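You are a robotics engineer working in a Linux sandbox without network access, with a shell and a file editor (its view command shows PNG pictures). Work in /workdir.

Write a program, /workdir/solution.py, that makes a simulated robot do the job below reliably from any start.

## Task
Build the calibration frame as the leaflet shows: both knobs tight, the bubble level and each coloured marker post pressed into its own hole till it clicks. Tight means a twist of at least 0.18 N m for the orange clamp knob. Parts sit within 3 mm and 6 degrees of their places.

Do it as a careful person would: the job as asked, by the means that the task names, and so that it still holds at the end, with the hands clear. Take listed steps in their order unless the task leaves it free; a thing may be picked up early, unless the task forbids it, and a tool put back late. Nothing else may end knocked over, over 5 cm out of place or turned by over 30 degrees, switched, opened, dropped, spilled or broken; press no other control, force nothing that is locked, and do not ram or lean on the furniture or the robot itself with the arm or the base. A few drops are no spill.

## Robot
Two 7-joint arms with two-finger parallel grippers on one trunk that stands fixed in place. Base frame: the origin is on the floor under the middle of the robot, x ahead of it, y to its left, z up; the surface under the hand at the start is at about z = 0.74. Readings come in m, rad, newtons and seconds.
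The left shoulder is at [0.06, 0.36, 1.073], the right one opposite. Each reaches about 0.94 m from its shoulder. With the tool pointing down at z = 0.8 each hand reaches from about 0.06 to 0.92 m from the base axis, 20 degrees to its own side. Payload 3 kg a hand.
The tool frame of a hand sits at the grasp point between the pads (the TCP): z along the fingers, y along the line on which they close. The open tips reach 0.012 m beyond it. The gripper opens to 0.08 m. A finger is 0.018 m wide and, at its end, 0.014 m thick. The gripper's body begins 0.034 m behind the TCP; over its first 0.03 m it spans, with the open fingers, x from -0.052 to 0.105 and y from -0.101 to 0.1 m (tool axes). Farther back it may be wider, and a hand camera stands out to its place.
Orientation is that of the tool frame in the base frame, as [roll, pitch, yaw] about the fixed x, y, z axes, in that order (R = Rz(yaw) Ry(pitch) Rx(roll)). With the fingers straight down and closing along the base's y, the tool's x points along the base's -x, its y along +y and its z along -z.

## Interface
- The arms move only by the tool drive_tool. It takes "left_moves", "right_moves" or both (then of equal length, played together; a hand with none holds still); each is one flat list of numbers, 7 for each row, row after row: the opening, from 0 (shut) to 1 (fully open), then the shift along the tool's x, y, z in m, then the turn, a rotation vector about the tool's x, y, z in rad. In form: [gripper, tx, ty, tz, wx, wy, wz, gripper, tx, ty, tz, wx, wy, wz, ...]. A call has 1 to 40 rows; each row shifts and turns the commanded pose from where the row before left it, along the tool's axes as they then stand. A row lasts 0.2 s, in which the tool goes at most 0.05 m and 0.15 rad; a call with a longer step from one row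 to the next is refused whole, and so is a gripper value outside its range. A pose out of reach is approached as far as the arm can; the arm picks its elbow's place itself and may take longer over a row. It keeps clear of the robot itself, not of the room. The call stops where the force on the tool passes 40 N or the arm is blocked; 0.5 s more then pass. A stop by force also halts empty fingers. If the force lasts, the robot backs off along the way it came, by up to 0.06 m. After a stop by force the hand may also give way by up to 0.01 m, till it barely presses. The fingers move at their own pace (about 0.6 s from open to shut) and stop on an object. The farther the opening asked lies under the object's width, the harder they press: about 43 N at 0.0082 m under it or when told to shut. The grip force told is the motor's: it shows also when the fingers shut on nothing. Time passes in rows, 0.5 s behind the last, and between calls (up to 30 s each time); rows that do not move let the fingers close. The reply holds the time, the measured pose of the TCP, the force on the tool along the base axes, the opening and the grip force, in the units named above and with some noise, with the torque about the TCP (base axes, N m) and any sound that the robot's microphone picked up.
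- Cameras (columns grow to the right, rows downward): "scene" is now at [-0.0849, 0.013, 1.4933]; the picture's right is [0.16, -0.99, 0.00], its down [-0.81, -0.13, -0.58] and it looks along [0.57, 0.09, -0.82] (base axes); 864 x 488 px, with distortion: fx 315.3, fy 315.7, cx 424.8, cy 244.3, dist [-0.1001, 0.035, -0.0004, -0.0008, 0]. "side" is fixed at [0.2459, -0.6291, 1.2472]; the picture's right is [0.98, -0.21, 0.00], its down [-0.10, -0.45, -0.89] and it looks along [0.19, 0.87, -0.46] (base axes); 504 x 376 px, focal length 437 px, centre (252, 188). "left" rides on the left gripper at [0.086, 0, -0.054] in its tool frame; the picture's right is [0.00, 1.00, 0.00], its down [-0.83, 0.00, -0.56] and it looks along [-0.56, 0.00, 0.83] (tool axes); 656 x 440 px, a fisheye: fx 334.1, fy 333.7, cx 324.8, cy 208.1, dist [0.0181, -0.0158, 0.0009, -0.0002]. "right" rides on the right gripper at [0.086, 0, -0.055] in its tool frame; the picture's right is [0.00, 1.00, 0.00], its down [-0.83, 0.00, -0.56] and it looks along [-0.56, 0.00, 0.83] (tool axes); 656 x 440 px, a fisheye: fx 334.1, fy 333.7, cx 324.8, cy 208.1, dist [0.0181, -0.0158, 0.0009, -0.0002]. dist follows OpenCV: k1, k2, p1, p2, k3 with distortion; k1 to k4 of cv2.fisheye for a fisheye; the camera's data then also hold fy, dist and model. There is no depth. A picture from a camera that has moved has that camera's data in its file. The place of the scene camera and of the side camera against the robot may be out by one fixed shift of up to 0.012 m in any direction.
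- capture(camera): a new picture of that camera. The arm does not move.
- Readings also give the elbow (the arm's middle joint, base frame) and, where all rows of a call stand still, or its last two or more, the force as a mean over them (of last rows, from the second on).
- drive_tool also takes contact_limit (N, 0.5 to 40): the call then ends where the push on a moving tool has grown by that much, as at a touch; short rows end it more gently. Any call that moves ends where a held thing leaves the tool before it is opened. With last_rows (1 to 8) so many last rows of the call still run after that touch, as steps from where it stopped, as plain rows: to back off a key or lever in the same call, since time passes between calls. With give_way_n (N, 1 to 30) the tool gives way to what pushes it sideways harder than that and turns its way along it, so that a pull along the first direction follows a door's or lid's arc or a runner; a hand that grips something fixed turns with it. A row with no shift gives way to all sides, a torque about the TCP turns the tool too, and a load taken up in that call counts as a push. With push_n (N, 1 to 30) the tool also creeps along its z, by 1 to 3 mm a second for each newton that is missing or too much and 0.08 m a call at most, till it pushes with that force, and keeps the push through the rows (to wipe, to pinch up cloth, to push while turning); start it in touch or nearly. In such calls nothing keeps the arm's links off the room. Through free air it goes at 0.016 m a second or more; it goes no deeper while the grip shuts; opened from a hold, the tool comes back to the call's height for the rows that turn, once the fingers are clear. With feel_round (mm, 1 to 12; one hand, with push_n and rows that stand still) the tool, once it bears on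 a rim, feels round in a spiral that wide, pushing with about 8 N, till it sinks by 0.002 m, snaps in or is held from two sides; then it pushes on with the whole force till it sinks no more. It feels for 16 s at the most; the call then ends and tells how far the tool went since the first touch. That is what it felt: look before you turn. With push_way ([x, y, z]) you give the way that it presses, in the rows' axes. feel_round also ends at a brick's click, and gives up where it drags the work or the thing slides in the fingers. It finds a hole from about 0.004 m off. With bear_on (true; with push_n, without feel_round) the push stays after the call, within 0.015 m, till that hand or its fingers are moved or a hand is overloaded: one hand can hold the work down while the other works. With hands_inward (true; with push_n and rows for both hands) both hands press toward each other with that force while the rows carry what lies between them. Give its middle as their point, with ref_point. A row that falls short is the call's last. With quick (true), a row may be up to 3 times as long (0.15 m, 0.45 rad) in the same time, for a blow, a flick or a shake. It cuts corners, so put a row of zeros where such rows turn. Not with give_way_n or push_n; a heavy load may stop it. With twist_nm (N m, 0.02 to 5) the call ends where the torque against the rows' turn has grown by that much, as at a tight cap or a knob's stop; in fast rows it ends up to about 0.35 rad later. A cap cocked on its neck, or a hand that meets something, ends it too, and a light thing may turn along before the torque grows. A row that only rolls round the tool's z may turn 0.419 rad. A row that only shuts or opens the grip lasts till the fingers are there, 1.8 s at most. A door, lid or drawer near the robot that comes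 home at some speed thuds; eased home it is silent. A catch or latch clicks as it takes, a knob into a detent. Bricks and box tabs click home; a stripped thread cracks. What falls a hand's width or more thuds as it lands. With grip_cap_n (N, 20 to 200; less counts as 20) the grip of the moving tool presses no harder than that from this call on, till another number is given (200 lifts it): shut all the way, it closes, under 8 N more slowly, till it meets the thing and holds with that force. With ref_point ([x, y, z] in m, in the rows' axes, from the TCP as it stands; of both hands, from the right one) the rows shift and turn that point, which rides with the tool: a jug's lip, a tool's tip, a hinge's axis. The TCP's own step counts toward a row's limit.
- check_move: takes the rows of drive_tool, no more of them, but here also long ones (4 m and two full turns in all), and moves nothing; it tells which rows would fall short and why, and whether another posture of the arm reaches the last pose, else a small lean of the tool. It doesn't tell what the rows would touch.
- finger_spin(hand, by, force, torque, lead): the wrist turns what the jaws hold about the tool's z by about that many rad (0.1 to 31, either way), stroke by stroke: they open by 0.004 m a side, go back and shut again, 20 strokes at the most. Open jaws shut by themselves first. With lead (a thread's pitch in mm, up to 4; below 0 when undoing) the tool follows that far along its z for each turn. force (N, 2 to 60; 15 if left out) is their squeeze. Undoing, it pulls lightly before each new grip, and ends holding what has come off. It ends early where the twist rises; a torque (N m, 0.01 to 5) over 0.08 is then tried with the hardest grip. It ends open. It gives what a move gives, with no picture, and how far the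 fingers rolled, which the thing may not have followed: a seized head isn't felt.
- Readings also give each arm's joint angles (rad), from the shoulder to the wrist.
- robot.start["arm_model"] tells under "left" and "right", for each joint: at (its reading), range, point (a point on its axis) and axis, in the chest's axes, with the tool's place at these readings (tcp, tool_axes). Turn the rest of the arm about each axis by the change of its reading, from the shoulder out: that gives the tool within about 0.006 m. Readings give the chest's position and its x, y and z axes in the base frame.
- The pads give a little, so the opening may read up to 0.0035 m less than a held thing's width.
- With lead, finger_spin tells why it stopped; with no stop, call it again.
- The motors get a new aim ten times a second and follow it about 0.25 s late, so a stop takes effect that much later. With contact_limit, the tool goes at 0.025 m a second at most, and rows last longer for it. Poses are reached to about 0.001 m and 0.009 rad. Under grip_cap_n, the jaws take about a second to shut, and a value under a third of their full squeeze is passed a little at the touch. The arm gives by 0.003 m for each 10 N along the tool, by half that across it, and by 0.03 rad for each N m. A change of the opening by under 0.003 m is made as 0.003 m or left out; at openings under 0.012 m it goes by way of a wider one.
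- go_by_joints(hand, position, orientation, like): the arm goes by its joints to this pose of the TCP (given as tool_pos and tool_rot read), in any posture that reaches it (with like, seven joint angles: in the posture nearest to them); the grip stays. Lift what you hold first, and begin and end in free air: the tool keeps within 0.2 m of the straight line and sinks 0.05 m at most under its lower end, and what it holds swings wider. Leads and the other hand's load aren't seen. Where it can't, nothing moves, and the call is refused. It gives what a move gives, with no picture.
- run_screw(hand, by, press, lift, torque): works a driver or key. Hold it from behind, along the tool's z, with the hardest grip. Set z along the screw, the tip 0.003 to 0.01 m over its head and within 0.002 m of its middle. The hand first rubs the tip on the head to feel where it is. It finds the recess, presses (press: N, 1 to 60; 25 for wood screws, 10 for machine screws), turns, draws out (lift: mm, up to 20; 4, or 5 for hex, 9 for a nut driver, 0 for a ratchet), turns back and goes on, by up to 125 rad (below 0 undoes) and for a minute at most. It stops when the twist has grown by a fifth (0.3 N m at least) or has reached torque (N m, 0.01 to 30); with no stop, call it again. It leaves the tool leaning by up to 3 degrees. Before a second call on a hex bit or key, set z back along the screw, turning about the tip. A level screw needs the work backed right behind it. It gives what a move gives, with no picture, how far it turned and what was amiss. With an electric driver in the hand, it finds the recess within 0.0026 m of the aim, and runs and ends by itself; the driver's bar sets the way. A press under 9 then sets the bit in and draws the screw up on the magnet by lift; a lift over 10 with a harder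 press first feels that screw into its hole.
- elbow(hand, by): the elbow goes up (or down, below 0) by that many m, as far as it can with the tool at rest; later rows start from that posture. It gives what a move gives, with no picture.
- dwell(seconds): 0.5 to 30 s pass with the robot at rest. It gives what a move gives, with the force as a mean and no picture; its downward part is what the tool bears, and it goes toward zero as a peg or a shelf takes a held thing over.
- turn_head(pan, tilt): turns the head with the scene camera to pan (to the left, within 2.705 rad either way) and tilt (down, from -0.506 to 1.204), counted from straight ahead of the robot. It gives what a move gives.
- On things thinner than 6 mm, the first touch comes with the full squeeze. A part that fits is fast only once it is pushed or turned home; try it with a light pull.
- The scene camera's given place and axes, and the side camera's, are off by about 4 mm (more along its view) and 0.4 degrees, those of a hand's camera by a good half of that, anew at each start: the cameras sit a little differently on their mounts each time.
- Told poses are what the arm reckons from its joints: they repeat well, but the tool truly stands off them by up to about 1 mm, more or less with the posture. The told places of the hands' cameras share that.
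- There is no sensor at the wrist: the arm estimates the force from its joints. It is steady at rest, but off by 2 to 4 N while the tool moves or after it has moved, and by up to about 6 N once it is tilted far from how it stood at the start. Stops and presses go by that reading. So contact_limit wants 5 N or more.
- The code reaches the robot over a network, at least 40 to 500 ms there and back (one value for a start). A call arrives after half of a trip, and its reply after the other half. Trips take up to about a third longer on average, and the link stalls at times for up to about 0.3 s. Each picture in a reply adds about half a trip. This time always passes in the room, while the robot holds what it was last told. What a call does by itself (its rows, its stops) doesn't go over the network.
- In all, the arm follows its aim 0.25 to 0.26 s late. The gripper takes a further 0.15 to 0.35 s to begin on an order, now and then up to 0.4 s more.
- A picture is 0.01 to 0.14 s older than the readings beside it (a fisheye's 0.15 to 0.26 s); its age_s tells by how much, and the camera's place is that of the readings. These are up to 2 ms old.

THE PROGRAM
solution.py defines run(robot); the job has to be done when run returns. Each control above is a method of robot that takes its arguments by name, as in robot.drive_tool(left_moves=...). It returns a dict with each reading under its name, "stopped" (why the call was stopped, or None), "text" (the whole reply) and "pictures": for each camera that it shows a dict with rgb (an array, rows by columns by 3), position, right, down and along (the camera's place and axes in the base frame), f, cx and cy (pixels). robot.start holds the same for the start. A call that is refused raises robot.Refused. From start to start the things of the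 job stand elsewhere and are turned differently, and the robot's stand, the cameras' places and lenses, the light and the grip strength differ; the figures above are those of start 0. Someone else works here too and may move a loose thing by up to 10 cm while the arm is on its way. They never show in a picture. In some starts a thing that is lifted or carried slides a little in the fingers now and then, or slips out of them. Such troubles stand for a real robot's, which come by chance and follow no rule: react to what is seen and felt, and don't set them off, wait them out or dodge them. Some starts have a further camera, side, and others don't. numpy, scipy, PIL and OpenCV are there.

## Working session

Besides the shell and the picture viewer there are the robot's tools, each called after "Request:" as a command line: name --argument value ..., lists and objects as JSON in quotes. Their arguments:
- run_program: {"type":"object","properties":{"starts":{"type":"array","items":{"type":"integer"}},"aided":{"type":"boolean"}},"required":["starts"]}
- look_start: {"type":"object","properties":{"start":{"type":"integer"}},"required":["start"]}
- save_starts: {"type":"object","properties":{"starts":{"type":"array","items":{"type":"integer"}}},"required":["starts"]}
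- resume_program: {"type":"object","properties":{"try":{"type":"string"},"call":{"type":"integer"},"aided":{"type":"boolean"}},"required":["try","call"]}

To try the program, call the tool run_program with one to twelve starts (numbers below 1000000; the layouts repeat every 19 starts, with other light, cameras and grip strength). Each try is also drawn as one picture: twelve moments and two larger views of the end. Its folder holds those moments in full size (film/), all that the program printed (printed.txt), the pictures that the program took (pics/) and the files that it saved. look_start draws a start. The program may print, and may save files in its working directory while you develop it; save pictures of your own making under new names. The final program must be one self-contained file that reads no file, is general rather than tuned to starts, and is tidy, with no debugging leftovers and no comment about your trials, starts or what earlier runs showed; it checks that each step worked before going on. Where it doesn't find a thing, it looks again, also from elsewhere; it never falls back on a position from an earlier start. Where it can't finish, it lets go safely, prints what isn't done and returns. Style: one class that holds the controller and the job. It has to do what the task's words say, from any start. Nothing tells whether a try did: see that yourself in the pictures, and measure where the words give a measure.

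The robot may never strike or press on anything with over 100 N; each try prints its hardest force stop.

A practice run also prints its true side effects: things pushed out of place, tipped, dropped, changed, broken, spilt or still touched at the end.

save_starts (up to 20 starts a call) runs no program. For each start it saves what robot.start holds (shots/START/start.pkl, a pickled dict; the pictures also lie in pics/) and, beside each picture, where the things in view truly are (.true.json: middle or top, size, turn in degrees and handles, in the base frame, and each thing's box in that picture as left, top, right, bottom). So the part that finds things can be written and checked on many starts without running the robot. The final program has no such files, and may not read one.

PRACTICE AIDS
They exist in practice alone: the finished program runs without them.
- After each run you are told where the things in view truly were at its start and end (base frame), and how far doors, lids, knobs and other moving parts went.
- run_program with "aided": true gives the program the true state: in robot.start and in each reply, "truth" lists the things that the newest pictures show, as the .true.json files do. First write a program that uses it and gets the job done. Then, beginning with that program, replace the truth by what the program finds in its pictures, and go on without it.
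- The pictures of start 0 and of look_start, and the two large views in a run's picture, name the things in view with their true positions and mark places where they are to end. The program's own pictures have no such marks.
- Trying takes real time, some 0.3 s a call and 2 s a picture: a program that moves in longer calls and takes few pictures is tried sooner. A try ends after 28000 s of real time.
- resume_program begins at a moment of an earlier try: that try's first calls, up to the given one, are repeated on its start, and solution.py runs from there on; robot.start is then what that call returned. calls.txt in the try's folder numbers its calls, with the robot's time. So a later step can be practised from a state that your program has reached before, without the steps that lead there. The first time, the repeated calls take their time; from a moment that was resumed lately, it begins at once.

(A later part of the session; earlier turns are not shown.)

```bash
cd /workdir; sed -n 80,400p truth.txt | grep -v -e spacer -e battery -e motor; python3 -c "
import pickle
for s in range(19):
    d=pickle.load(open(f'shots/{s}/start.pkl','rb'))
    print(s,d['left_tool_pos'],d['right_tool_pos'],d['head pan, tilt'],d['chest position'],d['chest axes'][0],list(d['pictures']),d['pictures']['left']['f'],d['pictures']['left']['dist'],d['pictures']['left']['rgb'].shape)
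"
```

```text
   steel corner piece [0.657, 0.186, 0.758] [0.111, 0.111, 0.037] -172.0 0 [0.74, 0.777]
   white marker post [0.641, -0.18, 0.785] [0.019, 0.019, 0.081] -180.0 0 [0.744, 0.825]
   yellow marker post [0.45, -0.055, 0.748] [0.019, 0.019, 0.07] 42.0 88 [0.738, 0.759]
-- 6
   blue marker post [0.743, -0.23, 0.797] [0.019, 0.019, 0.106] 180.0 0 [0.744, 0.849]
   bubble level [0.678, 0.014, 0.75] [0.026, 0.026, 0.02] 127.0 0 [0.74, 0.76]
   green marker post [0.838, 0.053, 0.748] [0.019, 0.019, 0.058] 93.0 87 [0.737, 0.76]
   long frame arm [0.776, 0.39, 0.753] [0.221, 0.026, 0.026] 52.0 0 [0.74, 0.766]
   orange clamp knob [0.699, -0.051, 0.746] [0.028, 0.028, 0.013] -180.0 0 [0.74, 0.753]
   orange clamp knob [0.815, -0.099, 0.746] [0.028, 0.028, 0.013] 84.0 0 [0.74, 0.753]
   red marker post [0.647, -0.23, 0.791] [0.019, 0.019, 0.093] 180.0 0 [0.744, 0.837]
   short frame arm [0.804, 0.184, 0.753] [0.151, 0.026, 0.026] 123.0 0 [0.74, 0.766]
   steel corner piece [0.639, 0.14, 0.758] [0.111, 0.111, 0.037] -51.0 0 [0.74, 0.777]
   white marker post [0.791, -0.23, 0.785] [0.019, 0.019, 0.081] 180.0 0 [0.744, 0.825]
   yellow marker post [0.71, -0.171, 0.748] [0.019, 0.019, 0.07] 155.0 88 [0.738, 0.759]
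-- 7
   blue marker post [0.643, -0.18, 0.797] [0.019, 0.019, 0.106] 180.0 0 [0.744, 0.849]
   bubble level [0.436, -0.258, 0.75] [0.026, 0.026, 0.02] -63.0 0 [0.74, 0.76]
   green marker post [0.556, -0.019, 0.748] [0.019, 0.019, 0.058] 32.0 87 [0.737, 0.76]
   long frame arm [0.574, 0.416, 0.753] [0.221, 0.026, 0.026] -150.0 0 [0.74, 0.766]
   orange clamp knob [0.5, 0.159, 0.746] [0.028, 0.028, 0.013] 52.0 0 [0.74, 0.753]
   orange clamp knob [0.647, -0.046, 0.746] [0.028, 0.028, 0.013] 85.0 0 [0.74, 0.753]
   red marker post [0.547, -0.18, 0.791] [0.019, 0.019, 0.093] 180.0 0 [0.744, 0.837]
   short frame arm [0.628, 0.257, 0.753] [0.151, 0.026, 0.026] 4.0 0 [0.74, 0.766]
   steel corner piece [0.605, 0.124, 0.758] [0.111, 0.111, 0.037] 84.0 0 [0.74, 0.777]
   white marker post [0.691, -0.18, 0.785] [0.019, 0.019, 0.081] 180.0 0 [0.744, 0.825]
   yellow marker post [0.488, 0.077, 0.748] [0.019, 0.019, 0.07] -16.0 88 [0.738, 0.759]
-- 8
   blue marker post [0.643, -0.18, 0.797] [0.019, 0.019, 0.106] 180.0 0 [0.744, 0.849]
   bubble level [0.679, -0.018, 0.75] [0.026, 0.026, 0.02] -30.0 0 [0.74, 0.76]
   green marker post [0.633, -0.081, 0.748] [0.019, 0.019, 0.058] 174.0 87 [0.737, 0.76]
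   long frame arm [0.68, 0.448, 0.753] [0.221, 0.026, 0.026] 105.0 0 [0.74, 0.766]
   orange clamp knob [0.47, 0.154, 0.746] [0.028, 0.028, 0.013] 30.0 0 [0.74, 0.753]
   orange clamp knob [0.532, -0.047, 0.746] [0.028, 0.028, 0.013] -165.0 0 [0.74, 0.753]
   red marker post [0.547, -0.18, 0.791] [0.019, 0.019, 0.093] 180.0 0 [0.744, 0.837]
   short frame arm [0.495, 0.305, 0.753] [0.151, 0.026, 0.026] 32.0 0 [0.74, 0.766]
   steel corner piece [0.594, 0.12, 0.758] [0.111, 0.111, 0.037] 74.0 0 [0.74, 0.777]
   white marker post [0.691, -0.18, 0.785] [0.019, 0.019, 0.081] 180.0 0 [0.744, 0.825]
   yellow marker post [0.479, 0.081, 0.748] [0.019, 0.019, 0.07] 124.0 88 [0.738, 0.759]
-- 9
   blue marker post [0.743, -0.28, 0.797] [0.019, 0.019, 0.106] 180.0 0 [0.744, 0.849]
   bubble level [0.804, -0.222, 0.75] [0.026, 0.026, 0.02] -65.0 0 [0.74, 0.76]
   green marker post [0.668, -0.343, 0.748] [0.019, 0.019, 0.058] 96.0 87 [0.737, 0.76]
   long frame arm [0.799, 0.193, 0.753] [0.221, 0.026, 0.026] -148.0 0 [0.74, 0.766]
   orange clamp knob [0.537, 0.007, 0.746] [0.028, 0.028, 0.013] -105.0 0 [0.74, 0.753]
   orange clamp knob [0.826, -0.041, 0.746] [0.028, 0.028, 0.013] 118.0 0 [0.74, 0.753]
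   red marker post [0.647, -0.28, 0.791] [0.019, 0.019, 0.093] 180.0 0 [0.744, 0.837]
   short frame arm [0.672, 0.383, 0.753] [0.151, 0.026, 0.026] 116.0 0 [0.74, 0.766]
   steel corner piece [0.703, 0.021, 0.758] [0.111, 0.111, 0.037] -94.0 0 [0.74, 0.777]
   white marker post [0.791, -0.28, 0.785] [0.019, 0.019, 0.081] 180.0 0 [0.744, 0.825]
   yellow marker post [0.812, -0.111, 0.748] [0.019, 0.019, 0.07] 41.0 88 [0.738, 0.759]
-- 10
   blue marker post [0.643, -0.33, 0.797] [0.019, 0.019, 0.106] 180.0 0 [0.744, 0.849]
   bubble level [0.723, -0.092, 0.75] [0.026, 0.026, 0.02] -44.0 0 [0.74, 0.76]
   calibration frame leaflet [0.911, -0.056, 0.873] [0.42, 0.193, 0.265] -96.0 0 [0.74, 1.005]
   green marker post [0.492, -0.175, 0.748] [0.019, 0.019, 0.058] 172.0 87 [0.737, 0.76]
   long frame arm [0.687, 0.248, 0.753] [0.221, 0.026, 0.026] 73.0 0 [0.74, 0.766]
   orange clamp knob [0.491, -0.059, 0.746] [0.028, 0.028, 0.013] 173.0 0 [0.74, 0.753]
   orange clamp knob [0.67, -0.175, 0.746] [0.028, 0.028, 0.013] -10.0 0 [0.74, 0.753]
   red marker post [0.547, -0.33, 0.791] [0.019, 0.019, 0.093] 180.0 0 [0.744, 0.837]
   short frame arm [0.488, 0.175, 0.753] [0.151, 0.026, 0.026] -157.0 0 [0.74, 0.766]
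   steel corner piece [0.592, -0.007, 0.758] [0.111, 0.111, 0.037] -172.0 0 [0.74, 0.777]
   white marker post [0.691, -0.33, 0.785] [0.019, 0.019, 0.081] 180.0 0 [0.744, 0.825]
   yellow marker post [0.743, -0.261, 0.748] [0.019, 0.019, 0.07] 107.0 88 [0.738, 0.759]
-- 11
   blue marker post [0.743, -0.23, 0.797] [0.019, 0.019, 0.106] 180.0 0 [0.744, 0.849]
   bubble level [0.573, -0.107, 0.75] [0.026, 0.026, 0.02] 126.0 0 [0.74, 0.76]
   calibration frame leaflet [0.994, -0.068, 0.873] [0.42, 0.193, 0.265] -95.0 0 [0.74, 1.005]
   green marker post [0.787, 0.017, 0.748] [0.019, 0.019, 0.058] -93.0 87 [0.737, 0.76]
   long frame arm [0.688, 0.357, 0.753] [0.221, 0.026, 0.026] -167.0 0 [0.74, 0.766]
   orange clamp knob [0.623, 0.002, 0.746] [0.028, 0.028, 0.013] -170.0 0 [0.74, 0.753]
   orange clamp knob [0.676, -0.046, 0.746] [0.028, 0.028, 0.013] -116.0 0 [0.74, 0.753]
   red marker post [0.647, -0.23, 0.791] [0.019, 0.019, 0.093] 180.0 0 [0.744, 0.837]
   short frame arm [0.781, 0.276, 0.753] [0.151, 0.026, 0.026] -170.0 0 [0.74, 0.766]
   steel corner piece [0.749, 0.132, 0.758] [0.111, 0.111, 0.037] -86.0 0 [0.74, 0.777]
   white marker post [0.791, -0.23, 0.785] [0.019, 0.019, 0.081] 180.0 0 [0.744, 0.825]
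   yellow marker post [0.6, 0.079, 0.748] [0.019, 0.019, 0.07] 82.0 88 [0.738, 0.759]
-- 12
   blue marker post [0.593, -0.13, 0.797] [0.019, 0.019, 0.106] 180.0 0 [0.744, 0.849]
   bubble level [0.48, -0.063, 0.75] [0.026, 0.026, 0.02] -120.0 0 [0.74, 0.76]
   calibration frame leaflet [0.831, 0.248, 0.873] [0.42, 0.193, 0.265] -89.0 0 [0.74, 1.005]
   green marker post [0.641, 0.165, 0.748] [0.019, 0.019, 0.058] 84.0 87 [0.737, 0.76]
   long frame arm [0.494, 0.399, 0.753] [0.221, 0.026, 0.026] -113.0 0 [0.74, 0.766]
   orange clamp knob [0.654, 0.047, 0.746] [0.028, 0.028, 0.013] -146.0 0 [0.74, 0.753]
   orange clamp knob [0.736, -0.176, 0.746] [0.028, 0.028, 0.013] 153.0 0 [0.74, 0.753]
   red marker post [0.497, -0.13, 0.791] [0.019, 0.019, 0.093] 180.0 0 [0.744, 0.837]
   short frame arm [0.634, 0.319, 0.753] [0.151, 0.026, 0.026] -96.0 0 [0.74, 0.766]
   steel corner piece [0.54, 0.066, 0.758] [0.111, 0.111, 0.037] 174.0 0 [0.74, 0.777]
   white marker post [0.641, -0.13, 0.785] [0.019, 0.019, 0.081] 180.0 0 [0.744, 0.825]
   yellow marker post [0.45, 0.209, 0.748] [0.019, 0.019, 0.07] 53.0 88 [0.738, 0.759]
-- 13
   blue marker post [0.693, -0.18, 0.797] [0.019, 0.019, 0.106] 180.0 0 [0.744, 0.849]
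   bubble level [0.673, 0.019, 0.75] [0.026, 0.026, 0.02] -30.0 0 [0.74, 0.76]
   calibration frame leaflet [0.842, 0.09, 0.873] [0.42, 0.193, 0.265] -98.0 0 [0.74, 1.005]
   green marker post [0.644, -0.243, 0.748] [0.019, 0.019, 0.058] -167.0 87 [0.737, 0.76]
   long frame arm [0.69, 0.429, 0.753] [0.221, 0.026, 0.026] 173.0 0 [0.74, 0.766]
   orange clamp knob [0.556, 0.035, 0.746] [0.028, 0.028, 0.013] 131.0 0 [0.74, 0.753]
   orange clamp knob [0.63, -0.04, 0.746] [0.028, 0.028, 0.013] -28.0 0 [0.74, 0.753]
   red marker post [0.597, -0.18, 0.791] [0.019, 0.019, 0.093] 180.0 0 [0.744, 0.837]
   short frame arm [0.603, 0.348, 0.753] [0.151, 0.026, 0.026] 176.0 0 [0.74, 0.766]
   steel corner piece [0.596, 0.149, 0.758] [0.111, 0.111, 0.037] -162.0 0 [0.74, 0.777]
   white marker post [0.741, -0.18, 0.785] [0.019, 0.019, 0.081] 180.0 0 [0.744, 0.825]
   yellow marker post [0.831, -0.182, 0.748] [0.019, 0.019, 0.07] 55.0 88 [0.738, 0.759]
-- 14
   blue marker post [0.693, -0.18, 0.797] [0.019, 0.019, 0.106] 180.0 0 [0.744, 0.849]
   bubble level [0.633, 0.103, 0.75] [0.026, 0.026, 0.02] -167.0 0 [0.74, 0.76]
   calibration frame leaflet [0.946, 0.158, 0.873] [0.42, 0.193, 0.265] -92.0 0 [0.74, 1.005]
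   green marker post [0.681, -0.039, 0.748] [0.019, 0.019, 0.058] 69.0 87 [0.737, 0.76]
   long frame arm [0.707, 0.167, 0.753] [0.221, 0.026, 0.026] -85.0 0 [0.74, 0.766]
   orange clamp knob [0.537, 0.117, 0.746] [0.028, 0.028, 0.013] -170.0 0 [0.74, 0.753]
   orange clamp knob [0.575, -0.03, 0.746] [0.028, 0.028, 0.013] -155.0 0 [0.74, 0.753]
   red marker post [0.597, -0.18, 0.791] [0.019, 0.019, 0.093] 180.0 0 [0.744, 0.837]
   short frame arm [0.768, 0.22, 0.753] [0.151, 0.026, 0.026] -81.0 0 [0.74, 0.766]
   steel corner piece [0.58, 0.288, 0.758] [0.111, 0.111, 0.037] 122.0 0 [0.74, 0.777]
   white marker post [0.741, -0.18, 0.785] [0.019, 0.019, 0.081] 180.0 0 [0.744, 0.825]
   yellow marker post [0.772, -0.08, 0.748] [0.019, 0.019, 0.07] 26.0 88 [0.738, 0.759]
-- 15
   blue marker post [0.593, -0.13, 0.797] [0.019, 0.019, 0.106] 180.0 0 [0.744, 0.849]
   bubble level [0.388, 0.014, 0.75] [0.026, 0.026, 0.02] -174.0 0 [0.74, 0.76]
   calibration frame leaflet [0.872, 0.063, 0.873] [0.42, 0.193, 0.265] -96.0 0 [0.74, 1.005]
   green marker post [0.577, -0.185, 0.748] [0.019, 0.019, 0.058] 69.0 87 [0.737, 0.759]
   long frame arm [0.561, 0.513, 0.753] [0.221, 0.026, 0.026] -167.0 0 [0.74, 0.766]
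   orange clamp knob [0.417, 0.249, 0.746] [0.028, 0.028, 0.013] -78.0 0 [0.74, 0.753]
   orange clamp knob [0.45, -0.024, 0.746] [0.028, 0.028, 0.013] 78.0 0 [0.74, 0.753]
   red marker post [0.497, -0.13, 0.791] [0.019, 0.019, 0.093] 180.0 0 [0.744, 0.837]
   short frame arm [0.487, 0.137, 0.753] [0.151, 0.026, 0.026] 161.0 0 [0.74, 0.766]
   steel corner piece [0.603, 0.296, 0.758] [0.111, 0.111, 0.037] 70.0 0 [0.74, 0.777]
   white marker post [0.641, -0.13, 0.785] [0.019, 0.019, 0.081] 180.0 0 [0.744, 0.825]
   yellow marker post [0.619, 0.126, 0.748] [0.019, 0.019, 0.07] -73.0 88 [0.738, 0.759]
-- 16
   blue marker post [0.643, -0.18, 0.797] [0.019, 0.019, 0.106] 180.0 0 [0.744, 0.849]
   bubble level [0.542, 0.0, 0.75] [0.026, 0.026, 0.02] -62.0 0 [0.74, 0.76]
   green marker post [0.634, -0.063, 0.748] [0.019, 0.019, 0.058] -101.0 87 [0.737, 0.76]
   long frame arm [0.638, 0.335, 0.753] [0.221, 0.026, 0.026] 179.0 0 [0.74, 0.766]
   orange clamp knob [0.436, 0.086, 0.746] [0.028, 0.028, 0.013] 119.0 0 [0.74, 0.753]
   orange clamp knob [0.436, 0.183, 0.746] [0.028, 0.028, 0.013] -27.0 0 [0.74, 0.753]
   red marker post [0.547, -0.18, 0.791] [0.019, 0.019, 0.093] 180.0 0 [0.744, 0.837]
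   short frame arm [0.708, 0.146, 0.753] [0.151, 0.026, 0.026] -127.0 0 [0.74, 0.766]
   steel corner piece [0.552, 0.224, 0.758] [0.111, 0.111, 0.037] 107.0 0 [0.74, 0.777]
   white marker post [0.691, -0.18, 0.785] [0.019, 0.019, 0.081] 180.0 0 [0.744, 0.825]
   yellow marker post [0.511, -0.091, 0.748] [0.019, 0.019, 0.07] -180.0 88 [0.738, 0.759]
-- 17
   blue marker post [0.593, -0.33, 0.797] [0.019, 0.019, 0.106] 180.0 0 [0.744, 0.849]
   bubble level [0.496, -0.199, 0.75] [0.026, 0.026, 0.02] 56.0 0 [0.74, 0.76]
   calibration frame leaflet [0.84, 0.042, 0.873] [0.42, 0.193, 0.265] -101.0 0 [0.74, 1.005]
   green marker post [0.411, -0.179, 0.748] [0.019, 0.019, 0.058] 9.0 87 [0.737, 0.76]
   long frame arm [0.629, 0.3, 0.753] [0.221, 0.026, 0.026] -98.0 0 [0.74, 0.766]
   orange clamp knob [0.372, -0.075, 0.746] [0.028, 0.028, 0.013] -137.0 0 [0.74, 0.753]
   orange clamp knob [0.574, -0.464, 0.746] [0.028, 0.028, 0.013] -163.0 0 [0.74, 0.753]
   red marker post [0.497, -0.33, 0.791] [0.019, 0.019, 0.093] 180.0 0 [0.744, 0.837]
   short frame arm [0.53, 0.246, 0.753] [0.151, 0.026, 0.026] -76.0 0 [0.74, 0.766]
   steel corner piece [0.537, -0.048, 0.758] [0.111, 0.111, 0.037] 51.0 0 [0.74, 0.777]
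   white marker post [0.641, -0.33, 0.785] [0.019, 0.019, 0.081] 180.0 0 [0.744, 0.825]
   yellow marker post [0.661, -0.101, 0.748] [0.019, 0.019, 0.07] 84.0 88 [0.738, 0.759]
-- 18
   blue marker post [0.643, -0.23, 0.797] [0.019, 0.019, 0.106] 180.0 0 [0.744, 0.849]
   bubble level [0.495, -0.269, 0.75] [0.026, 0.026, 0.02] -123.0 0 [0.74, 0.76]
   green marker post [0.67, -0.061, 0.748] [0.019, 0.019, 0.058] 55.0 87 [0.737, 0.76]
   long frame arm [0.661, 0.411, 0.753] [0.221, 0.026, 0.026] -170.0 0 [0.74, 0.766]
   orange clamp knob [0.465, -0.081, 0.746] [0.028, 0.028, 0.013] -126.0 0 [0.74, 0.753]
   orange clamp knob [0.775, -0.015, 0.746] [0.028, 0.028, 0.013] 54.0 0 [0.74, 0.753]
   red marker post [0.547, -0.23, 0.791] [0.019, 0.019, 0.093] 180.0 0 [0.744, 0.837]
   short frame arm [0.735, 0.221, 0.753] [0.151, 0.026, 0.026] -33.0 0 [0.74, 0.766]
   steel corner piece [0.571, 0.084, 0.758] [0.111, 0.111, 0.037] 7.0 0 [0.74, 0.777]
   white marker post [0.691, -0.23, 0.785] [0.019, 0.019, 0.081] 180.0 0 [0.744, 0.825]
   yellow marker post [0.66, -0.19, 0.748] [0.019, 0.019, 0.07] 161.0 88 [0.738, 0.759]
0 [0.5679, 0.246, 0.9969] [0.5366, -0.16, 1.0508] [0.162, 0.955] [-0.0001, -0.0003, 1.0731] [1.0, -0.0004, 0.0] ['scene', 'right', 'left', 'side'] 334.1 [ 0.0181 -0.0158  0.0009 -0.0002] (440, 656, 3)
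1 [0.5356, 0.1747, 1.0813] [0.5697, -0.2601, 1.0786] [0.106, 0.826] [0.0, -0.0001, 1.0729] [1.0, -0.0004, 0.0] ['scene', 'right', 'left', 'side'] 334.1 [ 0.0181 -0.0158  0.0009 -0.0002] (440, 656, 3)
2 [0.6414, 0.1647, 1.0681] [0.5765, -0.2871, 0.9851] [0.028, 0.813] [-0.0001, 0.0001, 1.0729] [1.0, 0.0, 0.0] ['scene', 'right', 'left', 'side'] 334.1 [ 0.0181 -0.0158  0.0009 -0.0002] (440, 656, 3)
3 [0.4635, 0.3475, 1.0315] [0.5551, -0.1, 1.0289] [0.103, 0.791] [-0.0, 0.0002, 1.0728] [1.0, -0.0004, 0.0] ['scene', 'right', 'left', 'side'] 334.1 [ 0.0181 -0.0158  0.0009 -0.0002] (440, 656, 3)
4 [0.6426, 0.2627, 1.0453] [0.5211, -0.3075, 1.0869] [0.003, 0.785] [-0.0001, 0.0, 1.073] [1.0, 0.0, 0.0] ['scene', 'right', 'left', 'side'] 334.1 [ 0.0181 -0.0158  0.0009 -0.0002] (440, 656, 3)
5 [0.5522, 0.3751, 1.0052] [0.5151, -0.1298, 1.0015] [0.106, 0.867] [-0.0, -0.0, 1.0729] [1.0, 0.0, 0.0] ['scene', 'right', 'left', 'side'] 334.1 [ 0.0181 -0.0158  0.0009 -0.0002] (440, 656, 3)
6 [0.4932, 0.2259, 1.0198] [0.6672, -0.2088, 1.0006] [0.099, 0.794] [0.0002, 0.0001, 1.0731] [1.0, -0.0004, 0.0] ['scene', 'right', 'left', 'side'] 334.1 [ 0.0181 -0.0158  0.0009 -0.0002] (440, 656, 3)
7 [0.4936, 0.3106, 1.0815] [0.5338, -0.2383, 1.0867] [0.11, 0.862] [0.0001, -0.0, 1.0731] [1.0, -0.0004, 0.0] ['scene', 'right', 'left', 'side'] 334.1 [ 0.0181 -0.0158  0.0009 -0.0002] (440, 656, 3)
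8 [0.4543, 0.2633, 1.0286] [0.5052, -0.1284, 1.031] [0.225, 0.855] [0.0003, -0.0002, 1.073] [1.0, -0.0004, 0.0] ['scene', 'right', 'left', 'side'] 334.1 [ 0.0181 -0.0158  0.0009 -0.0002] (440, 656, 3)
9 [0.543, 0.1628, 0.9983] [0.348, -0.6658, 0.9922] [-0.01, 0.791] [0.0, 0.0, 1.073] [1.0, -0.0004, 0.0] ['scene', 'right', 'left', 'side'] 334.1 [ 0.0181 -0.0158  0.0009 -0.0002] (440, 656, 3)
10 [0.5827, 0.132, 0.9895] [0.4577, -0.2772, 1.0169] [-0.082, 0.866] [0.0, 0.0001, 1.0731] [1.0, -0.0004, 0.0] ['scene', 'right', 'left', 'side'] 334.1 [ 0.0181 -0.0158  0.0009 -0.0002] (440, 656, 3)
11 [0.5364, 0.2364, 1.0724] [0.6239, -0.1603, 1.0532] [0.03, 0.763] [0.0, 0.0001, 1.0729] [1.0, -0.0004, 0.0] ['scene', 'right', 'left', 'side'] 334.1 [ 0.0181 -0.0158  0.0009 -0.0002] (440, 656, 3)
12 [0.4816, 0.2738, 1.0573] [0.4994, -0.1346, 1.0187] [0.278, 0.88] [0.0002, 0.0001, 1.073] [1.0, -0.0004, 0.0] ['scene', 'right', 'left', 'side'] 334.1 [ 0.0181 -0.0158  0.0009 -0.0002] (440, 656, 3)
13 [0.5785, 0.2794, 1.0436] [0.4964, -0.1779, 1.0674] [0.113, 0.789] [-0.0001, 0.0001, 1.073] [1.0, -0.0004, 0.0] ['scene', 'right', 'left', 'side'] 334.1 [ 0.0181 -0.0158  0.0009 -0.0002] (440, 656, 3)
14 [0.5929, 0.288, 0.9984] [0.6791, -0.1457, 1.0855] [0.187, 0.808] [-0.0002, 0.0002, 1.0729] [1.0, -0.0004, 0.0] ['scene', 'right', 'left', 'side'] 334.1 [ 0.0181 -0.0158  0.0009 -0.0002] (440, 656, 3)
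15 [0.4535, 0.3458, 1.079] [0.6587, -0.1502, 1.0502] [0.319, 0.887] [0.0001, -0.0, 1.073] [1.0, -0.0004, 0.0] ['scene', 'right', 'left', 'side'] 334.1 [ 0.0181 -0.0158  0.0009 -0.0002] (440, 656, 3)
16 [0.522, 0.2215, 1.0662] [0.5206, -0.163, 1.0231] [0.176, 0.857] [-0.0002, 0.0002, 1.073] [1.0, -0.0004, 0.0] ['scene', 'right', 'left', 'side'] 334.1 [ 0.0181 -0.0158  0.0009 -0.0002] (440, 656, 3)
17 [0.5225, 0.1049, 0.9983] [0.4753, -0.3219, 1.0735] [-0.082, 0.885] [-0.0, 0.0001, 1.073] [1.0, -0.0004, 0.0] ['scene', 'right', 'left', 'side'] 334.1 [ 0.0181 -0.0158  0.0009 -0.0002] (440, 656, 3)
18 [0.5885, 0.2529, 1.075] [0.4858, -0.2108, 1.016] [0.192, 0.86] [-0.0001, 0.0001, 1.0729] [1.0, -0.0004, 0.0] ['scene', 'right', 'left', 'side'] 334.1 [ 0.0181 -0.0158  0.0009 -0.0002] (440, 656, 3)
```

View /workdir/pics/scenes0.png

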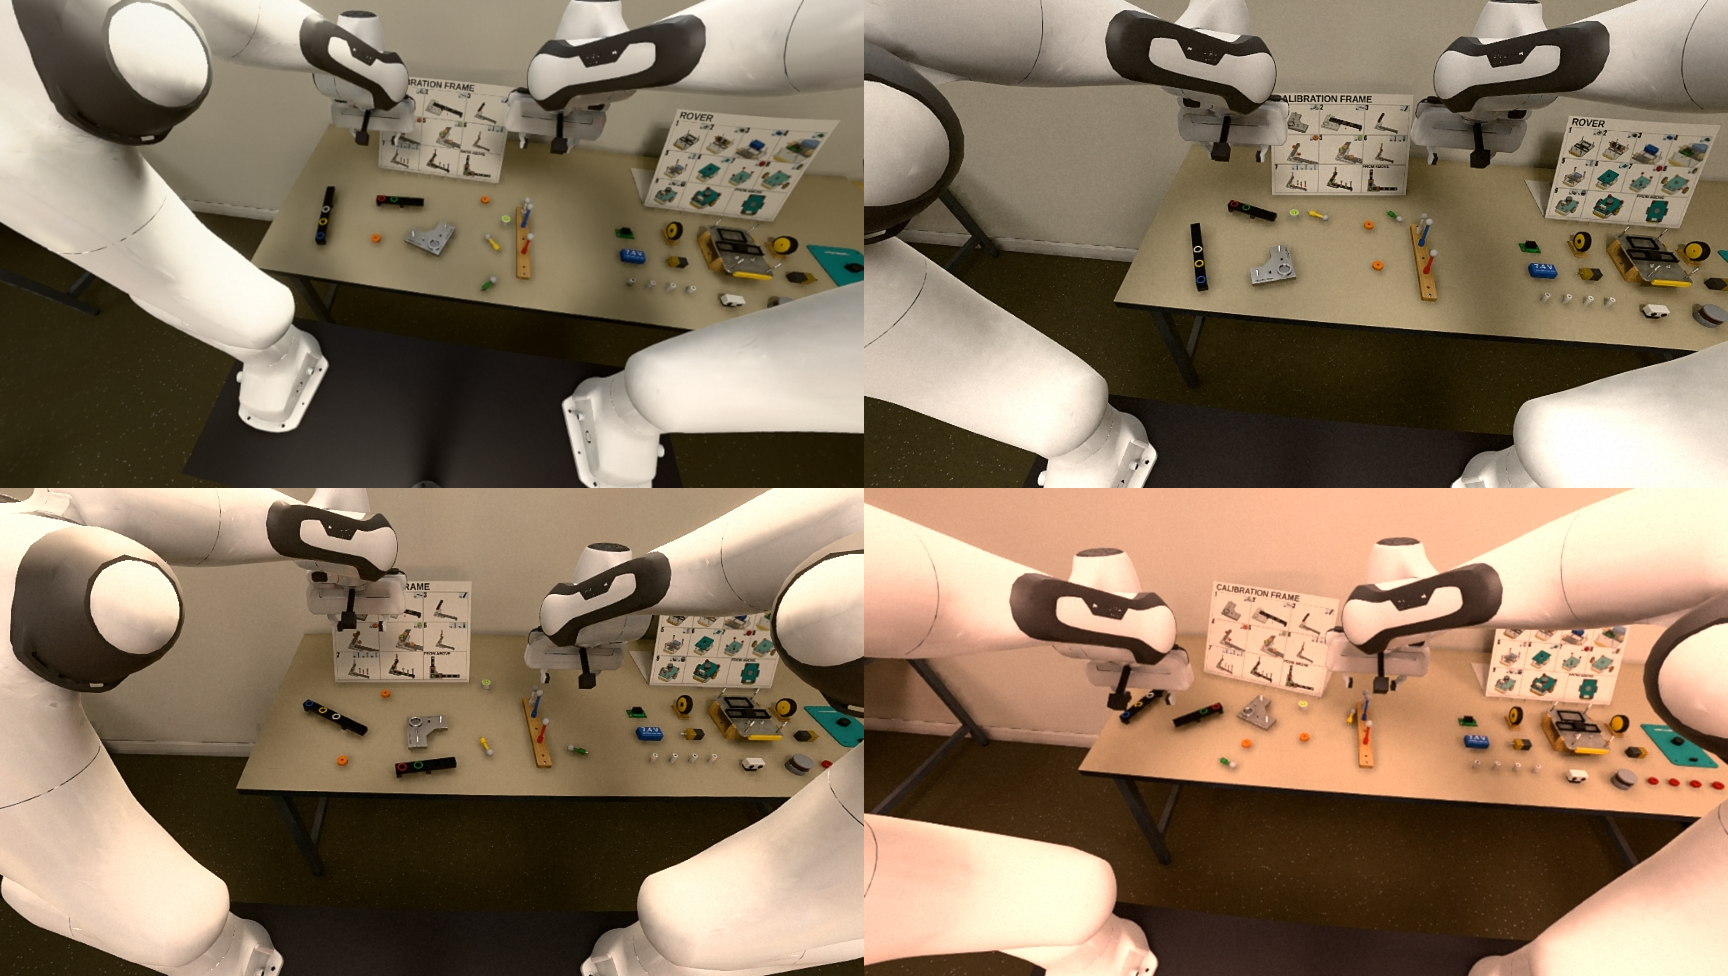

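```bash
mkdir -p /workdir/dev; cd /workdir; cat > dev/base.py <<'EOF'
import numpy as np, cv2, pickle, time
from scipy.spatial.transform import Rotation as Rot

def down(yaw):
    """fingers down; yaw=0 -> camera on robot side"""
    return Rot.from_euler('xyz',[np.pi,0,np.pi+yaw]).as_matrix()

class B:
    def __init__(s, robot):
        s.r=robot; s.last=robot.start; s.n=0
        s.P={h:np.array(robot.start[h+'_tool_pos'],float) for h in ('left','right')}
        s.R={h:Rot.from_euler('xyz',robot.start[h+'_tool_rot']).as_matrix() for h in ('left','right')}
        s.g={h:min(1,robot.start[h+'_opening']/0.08) for h in ('left','right')}
    def upd(s,r):
        s.last=r
        for h in ('left','right'):
            s.P[h]=np.array(r[h+'_tool_pos'],float); s.R[h]=Rot.from_euler('xyz',r[h+'_tool_rot']).as_matrix()
        return r
    def rows(s,h,way,step=0.04,turn=0.13):
        P,R=s.P[h],s.R[h]; out=[]
        for p,r,g in way:
            p=P if p is None else np.array(p,float); r=R if r is None else r
            if g is not None: s.g[h]=g
            w=Rot.from_matrix(R.T@r).as_rotvec()
            n=max(1,int(np.ceil(max(np.linalg.norm(p-P)/step,np.linalg.norm(w)/turn))))
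            d=(p-P)/n; dR=Rot.from_rotvec(w/n).as_matrix()
            for i in range(n):
                out.append([s.g[h],*(R.T@d),*(w/n)]); R=R@dR
            P=p
        return out
    def go(s,h,p=None,R=None,g=None,step=0.04,**k):
        return s.path(h,[(p,R,g)],step,**k)
    def path(s,h,way,step=0.04,**k):
        rows=s.rows(h,way,step)
        for i in range(0,len(rows),40):
            r=s.upd(s.r.drive_tool(**{h+'_moves':[float(v) for x in rows[i:i+40] for v in x]},**k))
            if r['stopped']: print('STOP',r['stopped']); break
        return r
    def cap(s,c,name=None):
        r=s.upd(s.r.capture(camera=c)); p=r['pictures'][c]
        if name:
            cv2.imwrite(name+'.png',p['rgb'][:,:,::-1]); pickle.dump(r,open(name+'.pkl','wb'))
        return p
    def lookR(s,along,yaw=0):
        pass
EOF
cat dev/base.py > solution.py; cat >> solution.py <<'EOF'
def run(robot):
    b=B(robot)
    print(robot.start.keys())
    r=b.go('right',[0.45,-0.35,1.05],down(0))
    print(r['text']); print(r.keys(), r['pictures'].keys())
    # leaflet
    Rp=Rot.from_euler('y',-0.35).as_matrix()@down(0)
    for i,(x,y,z) in enumerate([(0.62,0.10,0.98),(0.72,0.22,0.99),(0.72,0.10,0.99),(0.72,-0.02,0.99),(0.69,-0.02,0.92),(0.69,0.10,0.92),(0.69,0.22,0.92),(0.66,0.22,0.85),(0.66,0.10,0.85),(0.66,-0.02,0.85)]):
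        r=b.go('left',[x,y,z],Rp)
        print(r['time'],r['left_tool_pos'],r['pictures'].keys())
        b.cap('left',f'leaf{i}')
    b.go('left',[0.6,0.05,0.95],down(0))
    for i,(x,y,z) in enumerate([(0.472,0.091,0.83),(0.53,0.091,0.83),(0.56,0.091,0.88),(0.60,0.203,0.83),(0.51,0.421,0.87),(0.45,0.245,0.79),(0.49,-0.094,0.80)]):
        r=b.go('left',[x,y,z],down(0))
        b.cap('left',f'part{i}')
EOF
```

```text
(no output)
```

Request:
run_program --starts '[0]' --aided true

```text
start 0: the program crashed; ended at 4 s after 3 calls; force stops 0; side effects: none; picture: runs/002_start0/film.png
truly, at the start (base frame, m): steel corner piece middle [0.472, 0.091, 0.758], turned -19.0 degrees; long frame arm middle [0.497, 0.421, 0.753], turned -169.0 degrees; short frame arm middle [0.581, 0.203, 0.753], turned 93.0 degrees; orange clamp knob middle [0.638, -0.062, 0.746], turned -18.0 degrees; orange clamp knob middle [0.433, 0.245, 0.746], turned 123.0 degrees; bubble level middle [0.559, -0.128, 0.75], turned 56.0 degrees; yellow marker post middle [0.47, -0.094, 0.748], turned -140.0 degrees; red marker post middle [0.447, -0.18, 0.791], turned 180.0 degrees; green marker post middle [0.333, -0.087, 0.748], turned 146.0 degrees; blue marker post middle [0.543, -0.18, 0.797], turned 180.0 degrees; white marker post middle [0.591, -0.18, 0.785], turned 180.0 degrees; calibration frame leaflet middle [0.829, 0.103, 0.873], turned -92.0 degrees
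truly, at the end (base frame, m): steel corner piece middle [0.472, 0.091, 0.758], turned -19.0 degrees; long frame arm middle [0.497, 0.421, 0.753], turned -169.0 degrees; short frame arm middle [0.581, 0.203, 0.753], turned 93.0 degrees; orange clamp knob middle [0.638, -0.062, 0.746], turned -18.0 degrees; orange clamp knob middle [0.433, 0.245, 0.746], turned 123.0 degrees; bubble level middle [0.559, -0.128, 0.75], turned 56.0 degrees; yellow marker post middle [0.47, -0.094, 0.748], turned -140.0 degrees; red marker post middle [0.447, -0.18, 0.791], turned 180.0 degrees; green marker post middle [0.333, -0.087, 0.748], turned 146.0 degrees; blue marker post middle [0.543, -0.18, 0.797], turned 180.0 degrees; white marker post middle [0.591, -0.18, 0.785], turned 180.0 degrees; calibration frame leaflet middle [0.829, 0.103, 0.873], turned -92.0 degrees; white spacer middle [0.395, -0.475, 0.753], turned -90.0 degrees; battery pack middle [0.485, -0.5, 0.751], turned -90.0 degrees; white spacer middle [0.395, -0.53, 0.753], turned -90.0 degrees; motor board middle [0.575, -0.5, 0.749], turned -90.0 degrees
dict_keys(['stopped', 'text', 'time', 'left_tool_pos', 'left_tool_rot', 'left_ft_force', 'left_ft_torque', 'left_opening', 'left_finger_force', 'left_joint angles', 'left_elbow', 'right_tool_pos', 'right_tool_rot', 'right_ft_force', 'right_ft_torque', 'right_opening', 'right_finger_force', 'right_joint angles', 'right_elbow', 'chest position', 'chest axes', 'head pan, tilt', 'truth', 'pictures', 'arm_model'])
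time: 2.5
left_tool_pos: [0.5679, 0.2462, 0.997]
left_tool_rot: [3.141, 0.0, 3.141]
left_ft_force: [0.8, -0.3, 0.2]
left_ft_torque: [0.01, 0.28, 0.01]
left_opening: 0.0799
left_finger_force: 0.0
left_joint angles: [0.129, 0.01, 0.091, 2.26, -0.002, 0.871, 0.22]
left_elbow: [0.1442, 0.342, 1.3879]
right_tool_pos: [0.4507, -0.3488, 1.0506]
right_tool_rot: [3.141, 0.0, 3.14]
right_ft_force: [1.0, -0.4, -0.7]
right_ft_torque: [-0.01, 0.05, 0.0]
right_opening: 0.0799
right_finger_force: 0.0
right_joint angles: [0.148, -0.461, -0.115, 2.592, -0.059, 1.009, 0.079]
right_elbow: [-0.0051, -0.3788, 1.3919]
right joints allow a turn about the tool's z of: [2.967, -4.538]
chest position: [-0.0002, -0.0003, 1.0731]
chest axes: [[1.0, 0.0, 0.0001], [0.0, 1.0, 0.0], [-0.0001, 0.0, 1.0]]
head pan, tilt: [0.162, 0.955]
dict_keys(['stopped', 'text', 'time', 'left_tool_pos', 'left_tool_rot', 'left_ft_force', 'left_ft_torque', 'left_opening', 'left_finger_force', 'left_joint angles', 'left_elbow', 'right_tool_pos', 'right_tool_rot', 'right_ft_force', 'right_ft_torque', 'right_opening', 'right_finger_force', 'right_joint angles', 'right_elbow', "right joints allow a turn about the tool's z of", 'chest position', 'chest axes', 'head pan, tilt', 'truth', 'pictures']) dict_keys([])
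3.9 [0.6201, 0.1008, 0.9801] dict_keys([])
Traceback (most recent call last):
  File "solution.py", line 56, in run
    b.cap('left',f'leaf{i}')
    ~~~~~^^^^^^^^^^^^^^^^^^^
  File "solution.py", line 40, in cap
    r=s.upd(s.r.capture(camera=c)); p=r['pictures'][c]
  File "solution.py", line 17, in upd
    s.P[h]=np.array(r[h+'_tool_pos'],float); s.R[h]=Rot.from_euler('xyz',r[h+'_tool_rot']).as_matrix()
                    ~^^^^^^^^^^^^^^^
KeyError: 'left_tool_pos'
```

```bash
cd /workdir; sed -i "s/r=s.upd(s.r.capture(camera=c)); p=r\['pictures'\]\[c\]/r=s.r.capture(camera=c); p=r['pictures'][c]; print(r['text'],list(r),{k:v for k,v in p.items() if k!='rgb'})/" solution.py; ls -R runs | head -40; cat runs/002_start0/calls.txt
```

```text
runs:
002_start0

runs/002_start0:
calls.txt
film
film.png
pics
printed.txt
solution.py

runs/002_start0/film:
00_0s.png
01_0s.png
02_0s.png
03_0s.png
04_0s.png
05_0s.png
06_4s.png
07_4s.png
08_4s.png
09_4s.png
10_4s.png
11_4s.png

runs/002_start0/pics:
000_left.json
000_left.png
000_right.json
000_right.png
000_scene.json
000_scene.png
000_side.json
000_side.png
003_left.json
003_left.png
1 2.5 s drive_tool
2 3.9 s drive_tool
3 4.0 s capture
```

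Request:
run_program --starts '[0]' --aided true

```text
start 0: the program ran to its end; ended at 30 s after 36 calls; force stops 0; side effects: none; picture: runs/003_start0/film.png
truly, at the start (base frame, m): steel corner piece middle [0.472, 0.091, 0.758], turned -19.0 degrees; long frame arm middle [0.497, 0.421, 0.753], turned -169.0 degrees; short frame arm middle [0.581, 0.203, 0.753], turned 93.0 degrees; orange clamp knob middle [0.638, -0.062, 0.746], turned -18.0 degrees; orange clamp knob middle [0.433, 0.245, 0.746], turned 123.0 degrees; bubble level middle [0.559, -0.128, 0.75], turned 56.0 degrees; yellow marker post middle [0.47, -0.094, 0.748], turned -140.0 degrees; red marker post middle [0.447, -0.18, 0.791], turned 180.0 degrees; green marker post middle [0.333, -0.087, 0.748], turned 146.0 degrees; blue marker post middle [0.543, -0.18, 0.797], turned 180.0 degrees; white marker post middle [0.591, -0.18, 0.785], turned 180.0 degrees; calibration frame leaflet middle [0.829, 0.103, 0.873], turned -92.0 degrees
truly, at the end (base frame, m): steel corner piece middle [0.472, 0.091, 0.758], turned -19.0 degrees; long frame arm middle [0.497, 0.421, 0.753], turned -169.0 degrees; short frame arm middle [0.581, 0.203, 0.753], turned 93.0 degrees; orange clamp knob middle [0.638, -0.062, 0.746], turned -18.0 degrees; orange clamp knob middle [0.433, 0.245, 0.746], turned 123.0 degrees; bubble level middle [0.559, -0.128, 0.75], turned 56.0 degrees; yellow marker post middle [0.47, -0.094, 0.748], turned -140.0 degrees; red marker post middle [0.447, -0.18, 0.791], turned 180.0 degrees; green marker post middle [0.333, -0.087, 0.748], turned 146.0 degrees; blue marker post middle [0.543, -0.18, 0.797], turned 180.0 degrees; white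 marker post middle [0.591, -0.18, 0.785], turned 180.0 degrees; white spacer middle [0.395, -0.475, 0.753], turned -90.0 degrees; battery pack middle [0.485, -0.5, 0.751], turned -90.0 degrees; white spacer middle [0.395, -0.53, 0.753], turned -90.0 degrees; motor board middle [0.575, -0.5, 0.749], turned -90.0 degrees; calibration frame leaflet middle [0.829, 0.103, 0.873], turned -92.0 degrees
, 'down': array([ 0.8268, -0.0025,  0.5624]), 'along': array([ 0.5624, -0.003 , -0.8269]), 'f': 334.1, 'cx': 324.8, 'cy': 208.1, 'fy': 333.7, 'dist': array([ 0.0181, -0.0158,  0.0009, -0.0002]), 'model': 'fisheye', 'age_s': 0.21}
taken ['stopped', 'text', 'taken', 'truth', 'pictures'] {'position': array([0.4452, 0.0903, 0.8845]), 'right': array([0.0056, 1.    , 0.0031]), 'down': array([ 0.8244, -0.0064,  0.5659]), 'along': array([ 5.659e-01, -6.000e-04, -8.245e-01]), 'f': 334.1, 'cx': 324.8, 'cy': 208.1, 'fy': 333.7, 'dist': array([ 0.0181, -0.0158,  0.0009, -0.0002]), 'model': 'fisheye', 'age_s': 0.194}
taken ['stopped', 'text', 'taken', 'truth', 'pictures'] {'position': array([0.4749, 0.0904, 0.935 ]), 'right': array([-4.3e-03,  1.0e+00,  9.0e-04]), 'down': array([0.8282, 0.0031, 0.5604]), 'along': array([ 0.5604,  0.0032, -0.8283]), 'f': 334.1, 'cx': 324.8, 'cy': 208.1, 'fy': 333.7, 'dist': array([ 0.0181, -0.0158,  0.0009, -0.0002]), 'model': 'fisheye', 'age_s': 0.202}
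taken ['stopped', 'text', 'taken', 'truth', 'pictures'] {'position': array([0.5149, 0.2032, 0.8835]), 'right': array([6.2e-03, 1.0e+00, 7.0e-04]), 'down': array([ 0.824 , -0.0055,  0.5665]), 'along': array([ 0.5665, -0.0029, -0.824 ]), 'f': 334.1, 'cx': 324.8, 'cy': 208.1, 'fy': 333.7, 'dist': array([ 0.0181, -0.0158,  0.0009, -0.0002]), 'model': 'fisheye', 'age_s': 0.195}
taken ['stopped', 'text', 'taken', 'truth', 'pictures'] {'position': array([0.4244, 0.4215, 0.9258]), 'right': array([ 0.001 ,  1.    , -0.0028]), 'down': array([8.262e-01, 8.000e-04, 5.633e-01]), 'along': array([ 0.5633, -0.0028, -0.8262]), 'f': 334.1, 'cx': 324.8, 'cy': 208.1, 'fy': 333.7, 'dist': array([ 0.0181, -0.0158,  0.0009, -0.0002]), 'model': 'fisheye', 'age_s': 0.188}
taken ['stopped', 'text', 'taken', 'truth', 'pictures'] {'position': array([0.3655, 0.243 , 0.8441]), 'right': array([-0.0028,  1.    ,  0.0067]), 'down': array([ 0.8271, -0.0015,  0.5621]), 'along': array([ 0.5621,  0.0071, -0.8271]), 'f': 334.1, 'cx': 324.8, 'cy': 208.1, 'fy': 333.7, 'dist': array([ 0.0181, -0.0158,  0.0009, -0.0002]), 'model': 'fisheye', 'age_s': 0.18}
taken ['stopped', 'text', 'taken', 'truth', 'pictures'] {'position': array([ 0.4051, -0.0946,  0.8552]), 'right': array([3.0e-04, 1.0e+00, 2.6e-03]), 'down': array([ 0.8259, -0.0017,  0.5639]), 'along': array([ 0.5639,  0.002 , -0.8259]), 'f': 334.1, 'cx': 324.8, 'cy': 208.1, 'fy': 333.7, 'dist': array([ 0.0181, -0.0158,  0.0009, -0.0002]), 'model': 'fisheye', 'age_s': 0.195}
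```

```bash
cd /workdir/runs/003_start0; ls . pics; python3 -c "
import cv2,numpy as np
L=[cv2.rotate(cv2.imread(f'leaf{i}.png'),cv2.ROTATE_180) for i in range(10)]
cv2.imwrite('/workdir/pics/leafA.png',np.vstack([np.hstack(L[1:4]),np.hstack(L[4:7][::-1]),np.hstack(L[7:10])]))
cv2.imwrite('/workdir/pics/leaf0.png',cv2.resize(L[0],None,fx=2,fy=2,interpolation=cv2.INTER_CUBIC))
"
```

```text
.:
calls.txt
film
film.png
leaf0.pkl
leaf0.png
leaf1.pkl
leaf1.png
leaf2.pkl
leaf2.png
leaf3.pkl
leaf3.png
leaf4.pkl
leaf4.png
leaf5.pkl
leaf5.png
leaf6.pkl
leaf6.png
leaf7.pkl
leaf7.png
leaf8.pkl
leaf8.png
leaf9.pkl
leaf9.png
part0.pkl
part0.png
part1.pkl
part1.png
part2.pkl
part2.png
part3.pkl
part3.png
part4.pkl
part4.png
part5.pkl
part5.png
part6.pkl
part6.png
pics
printed.txt
solution.py

pics:
000_left.json
000_left.png
000_right.json
000_right.png
000_scene.json
000_scene.png
000_side.json
000_side.png
003_left.json
003_left.png
006_left.json
006_left.png
008_left.json
008_left.png
010_left.json
010_left.png
012_left.json
012_left.png
015_left.json
015_left.png
017_left.json
017_left.png
019_left.json
019_left.png
021_left.json
021_left.png
024_left.json
024_left.png
027_left.json
027_left.png
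029_left.json
029_left.png
032_left.json
032_left.png
034_left.json
034_left.png
036_left.json
036_left.png
039_left.json
039_left.png
041_left.json
041_left.png
```

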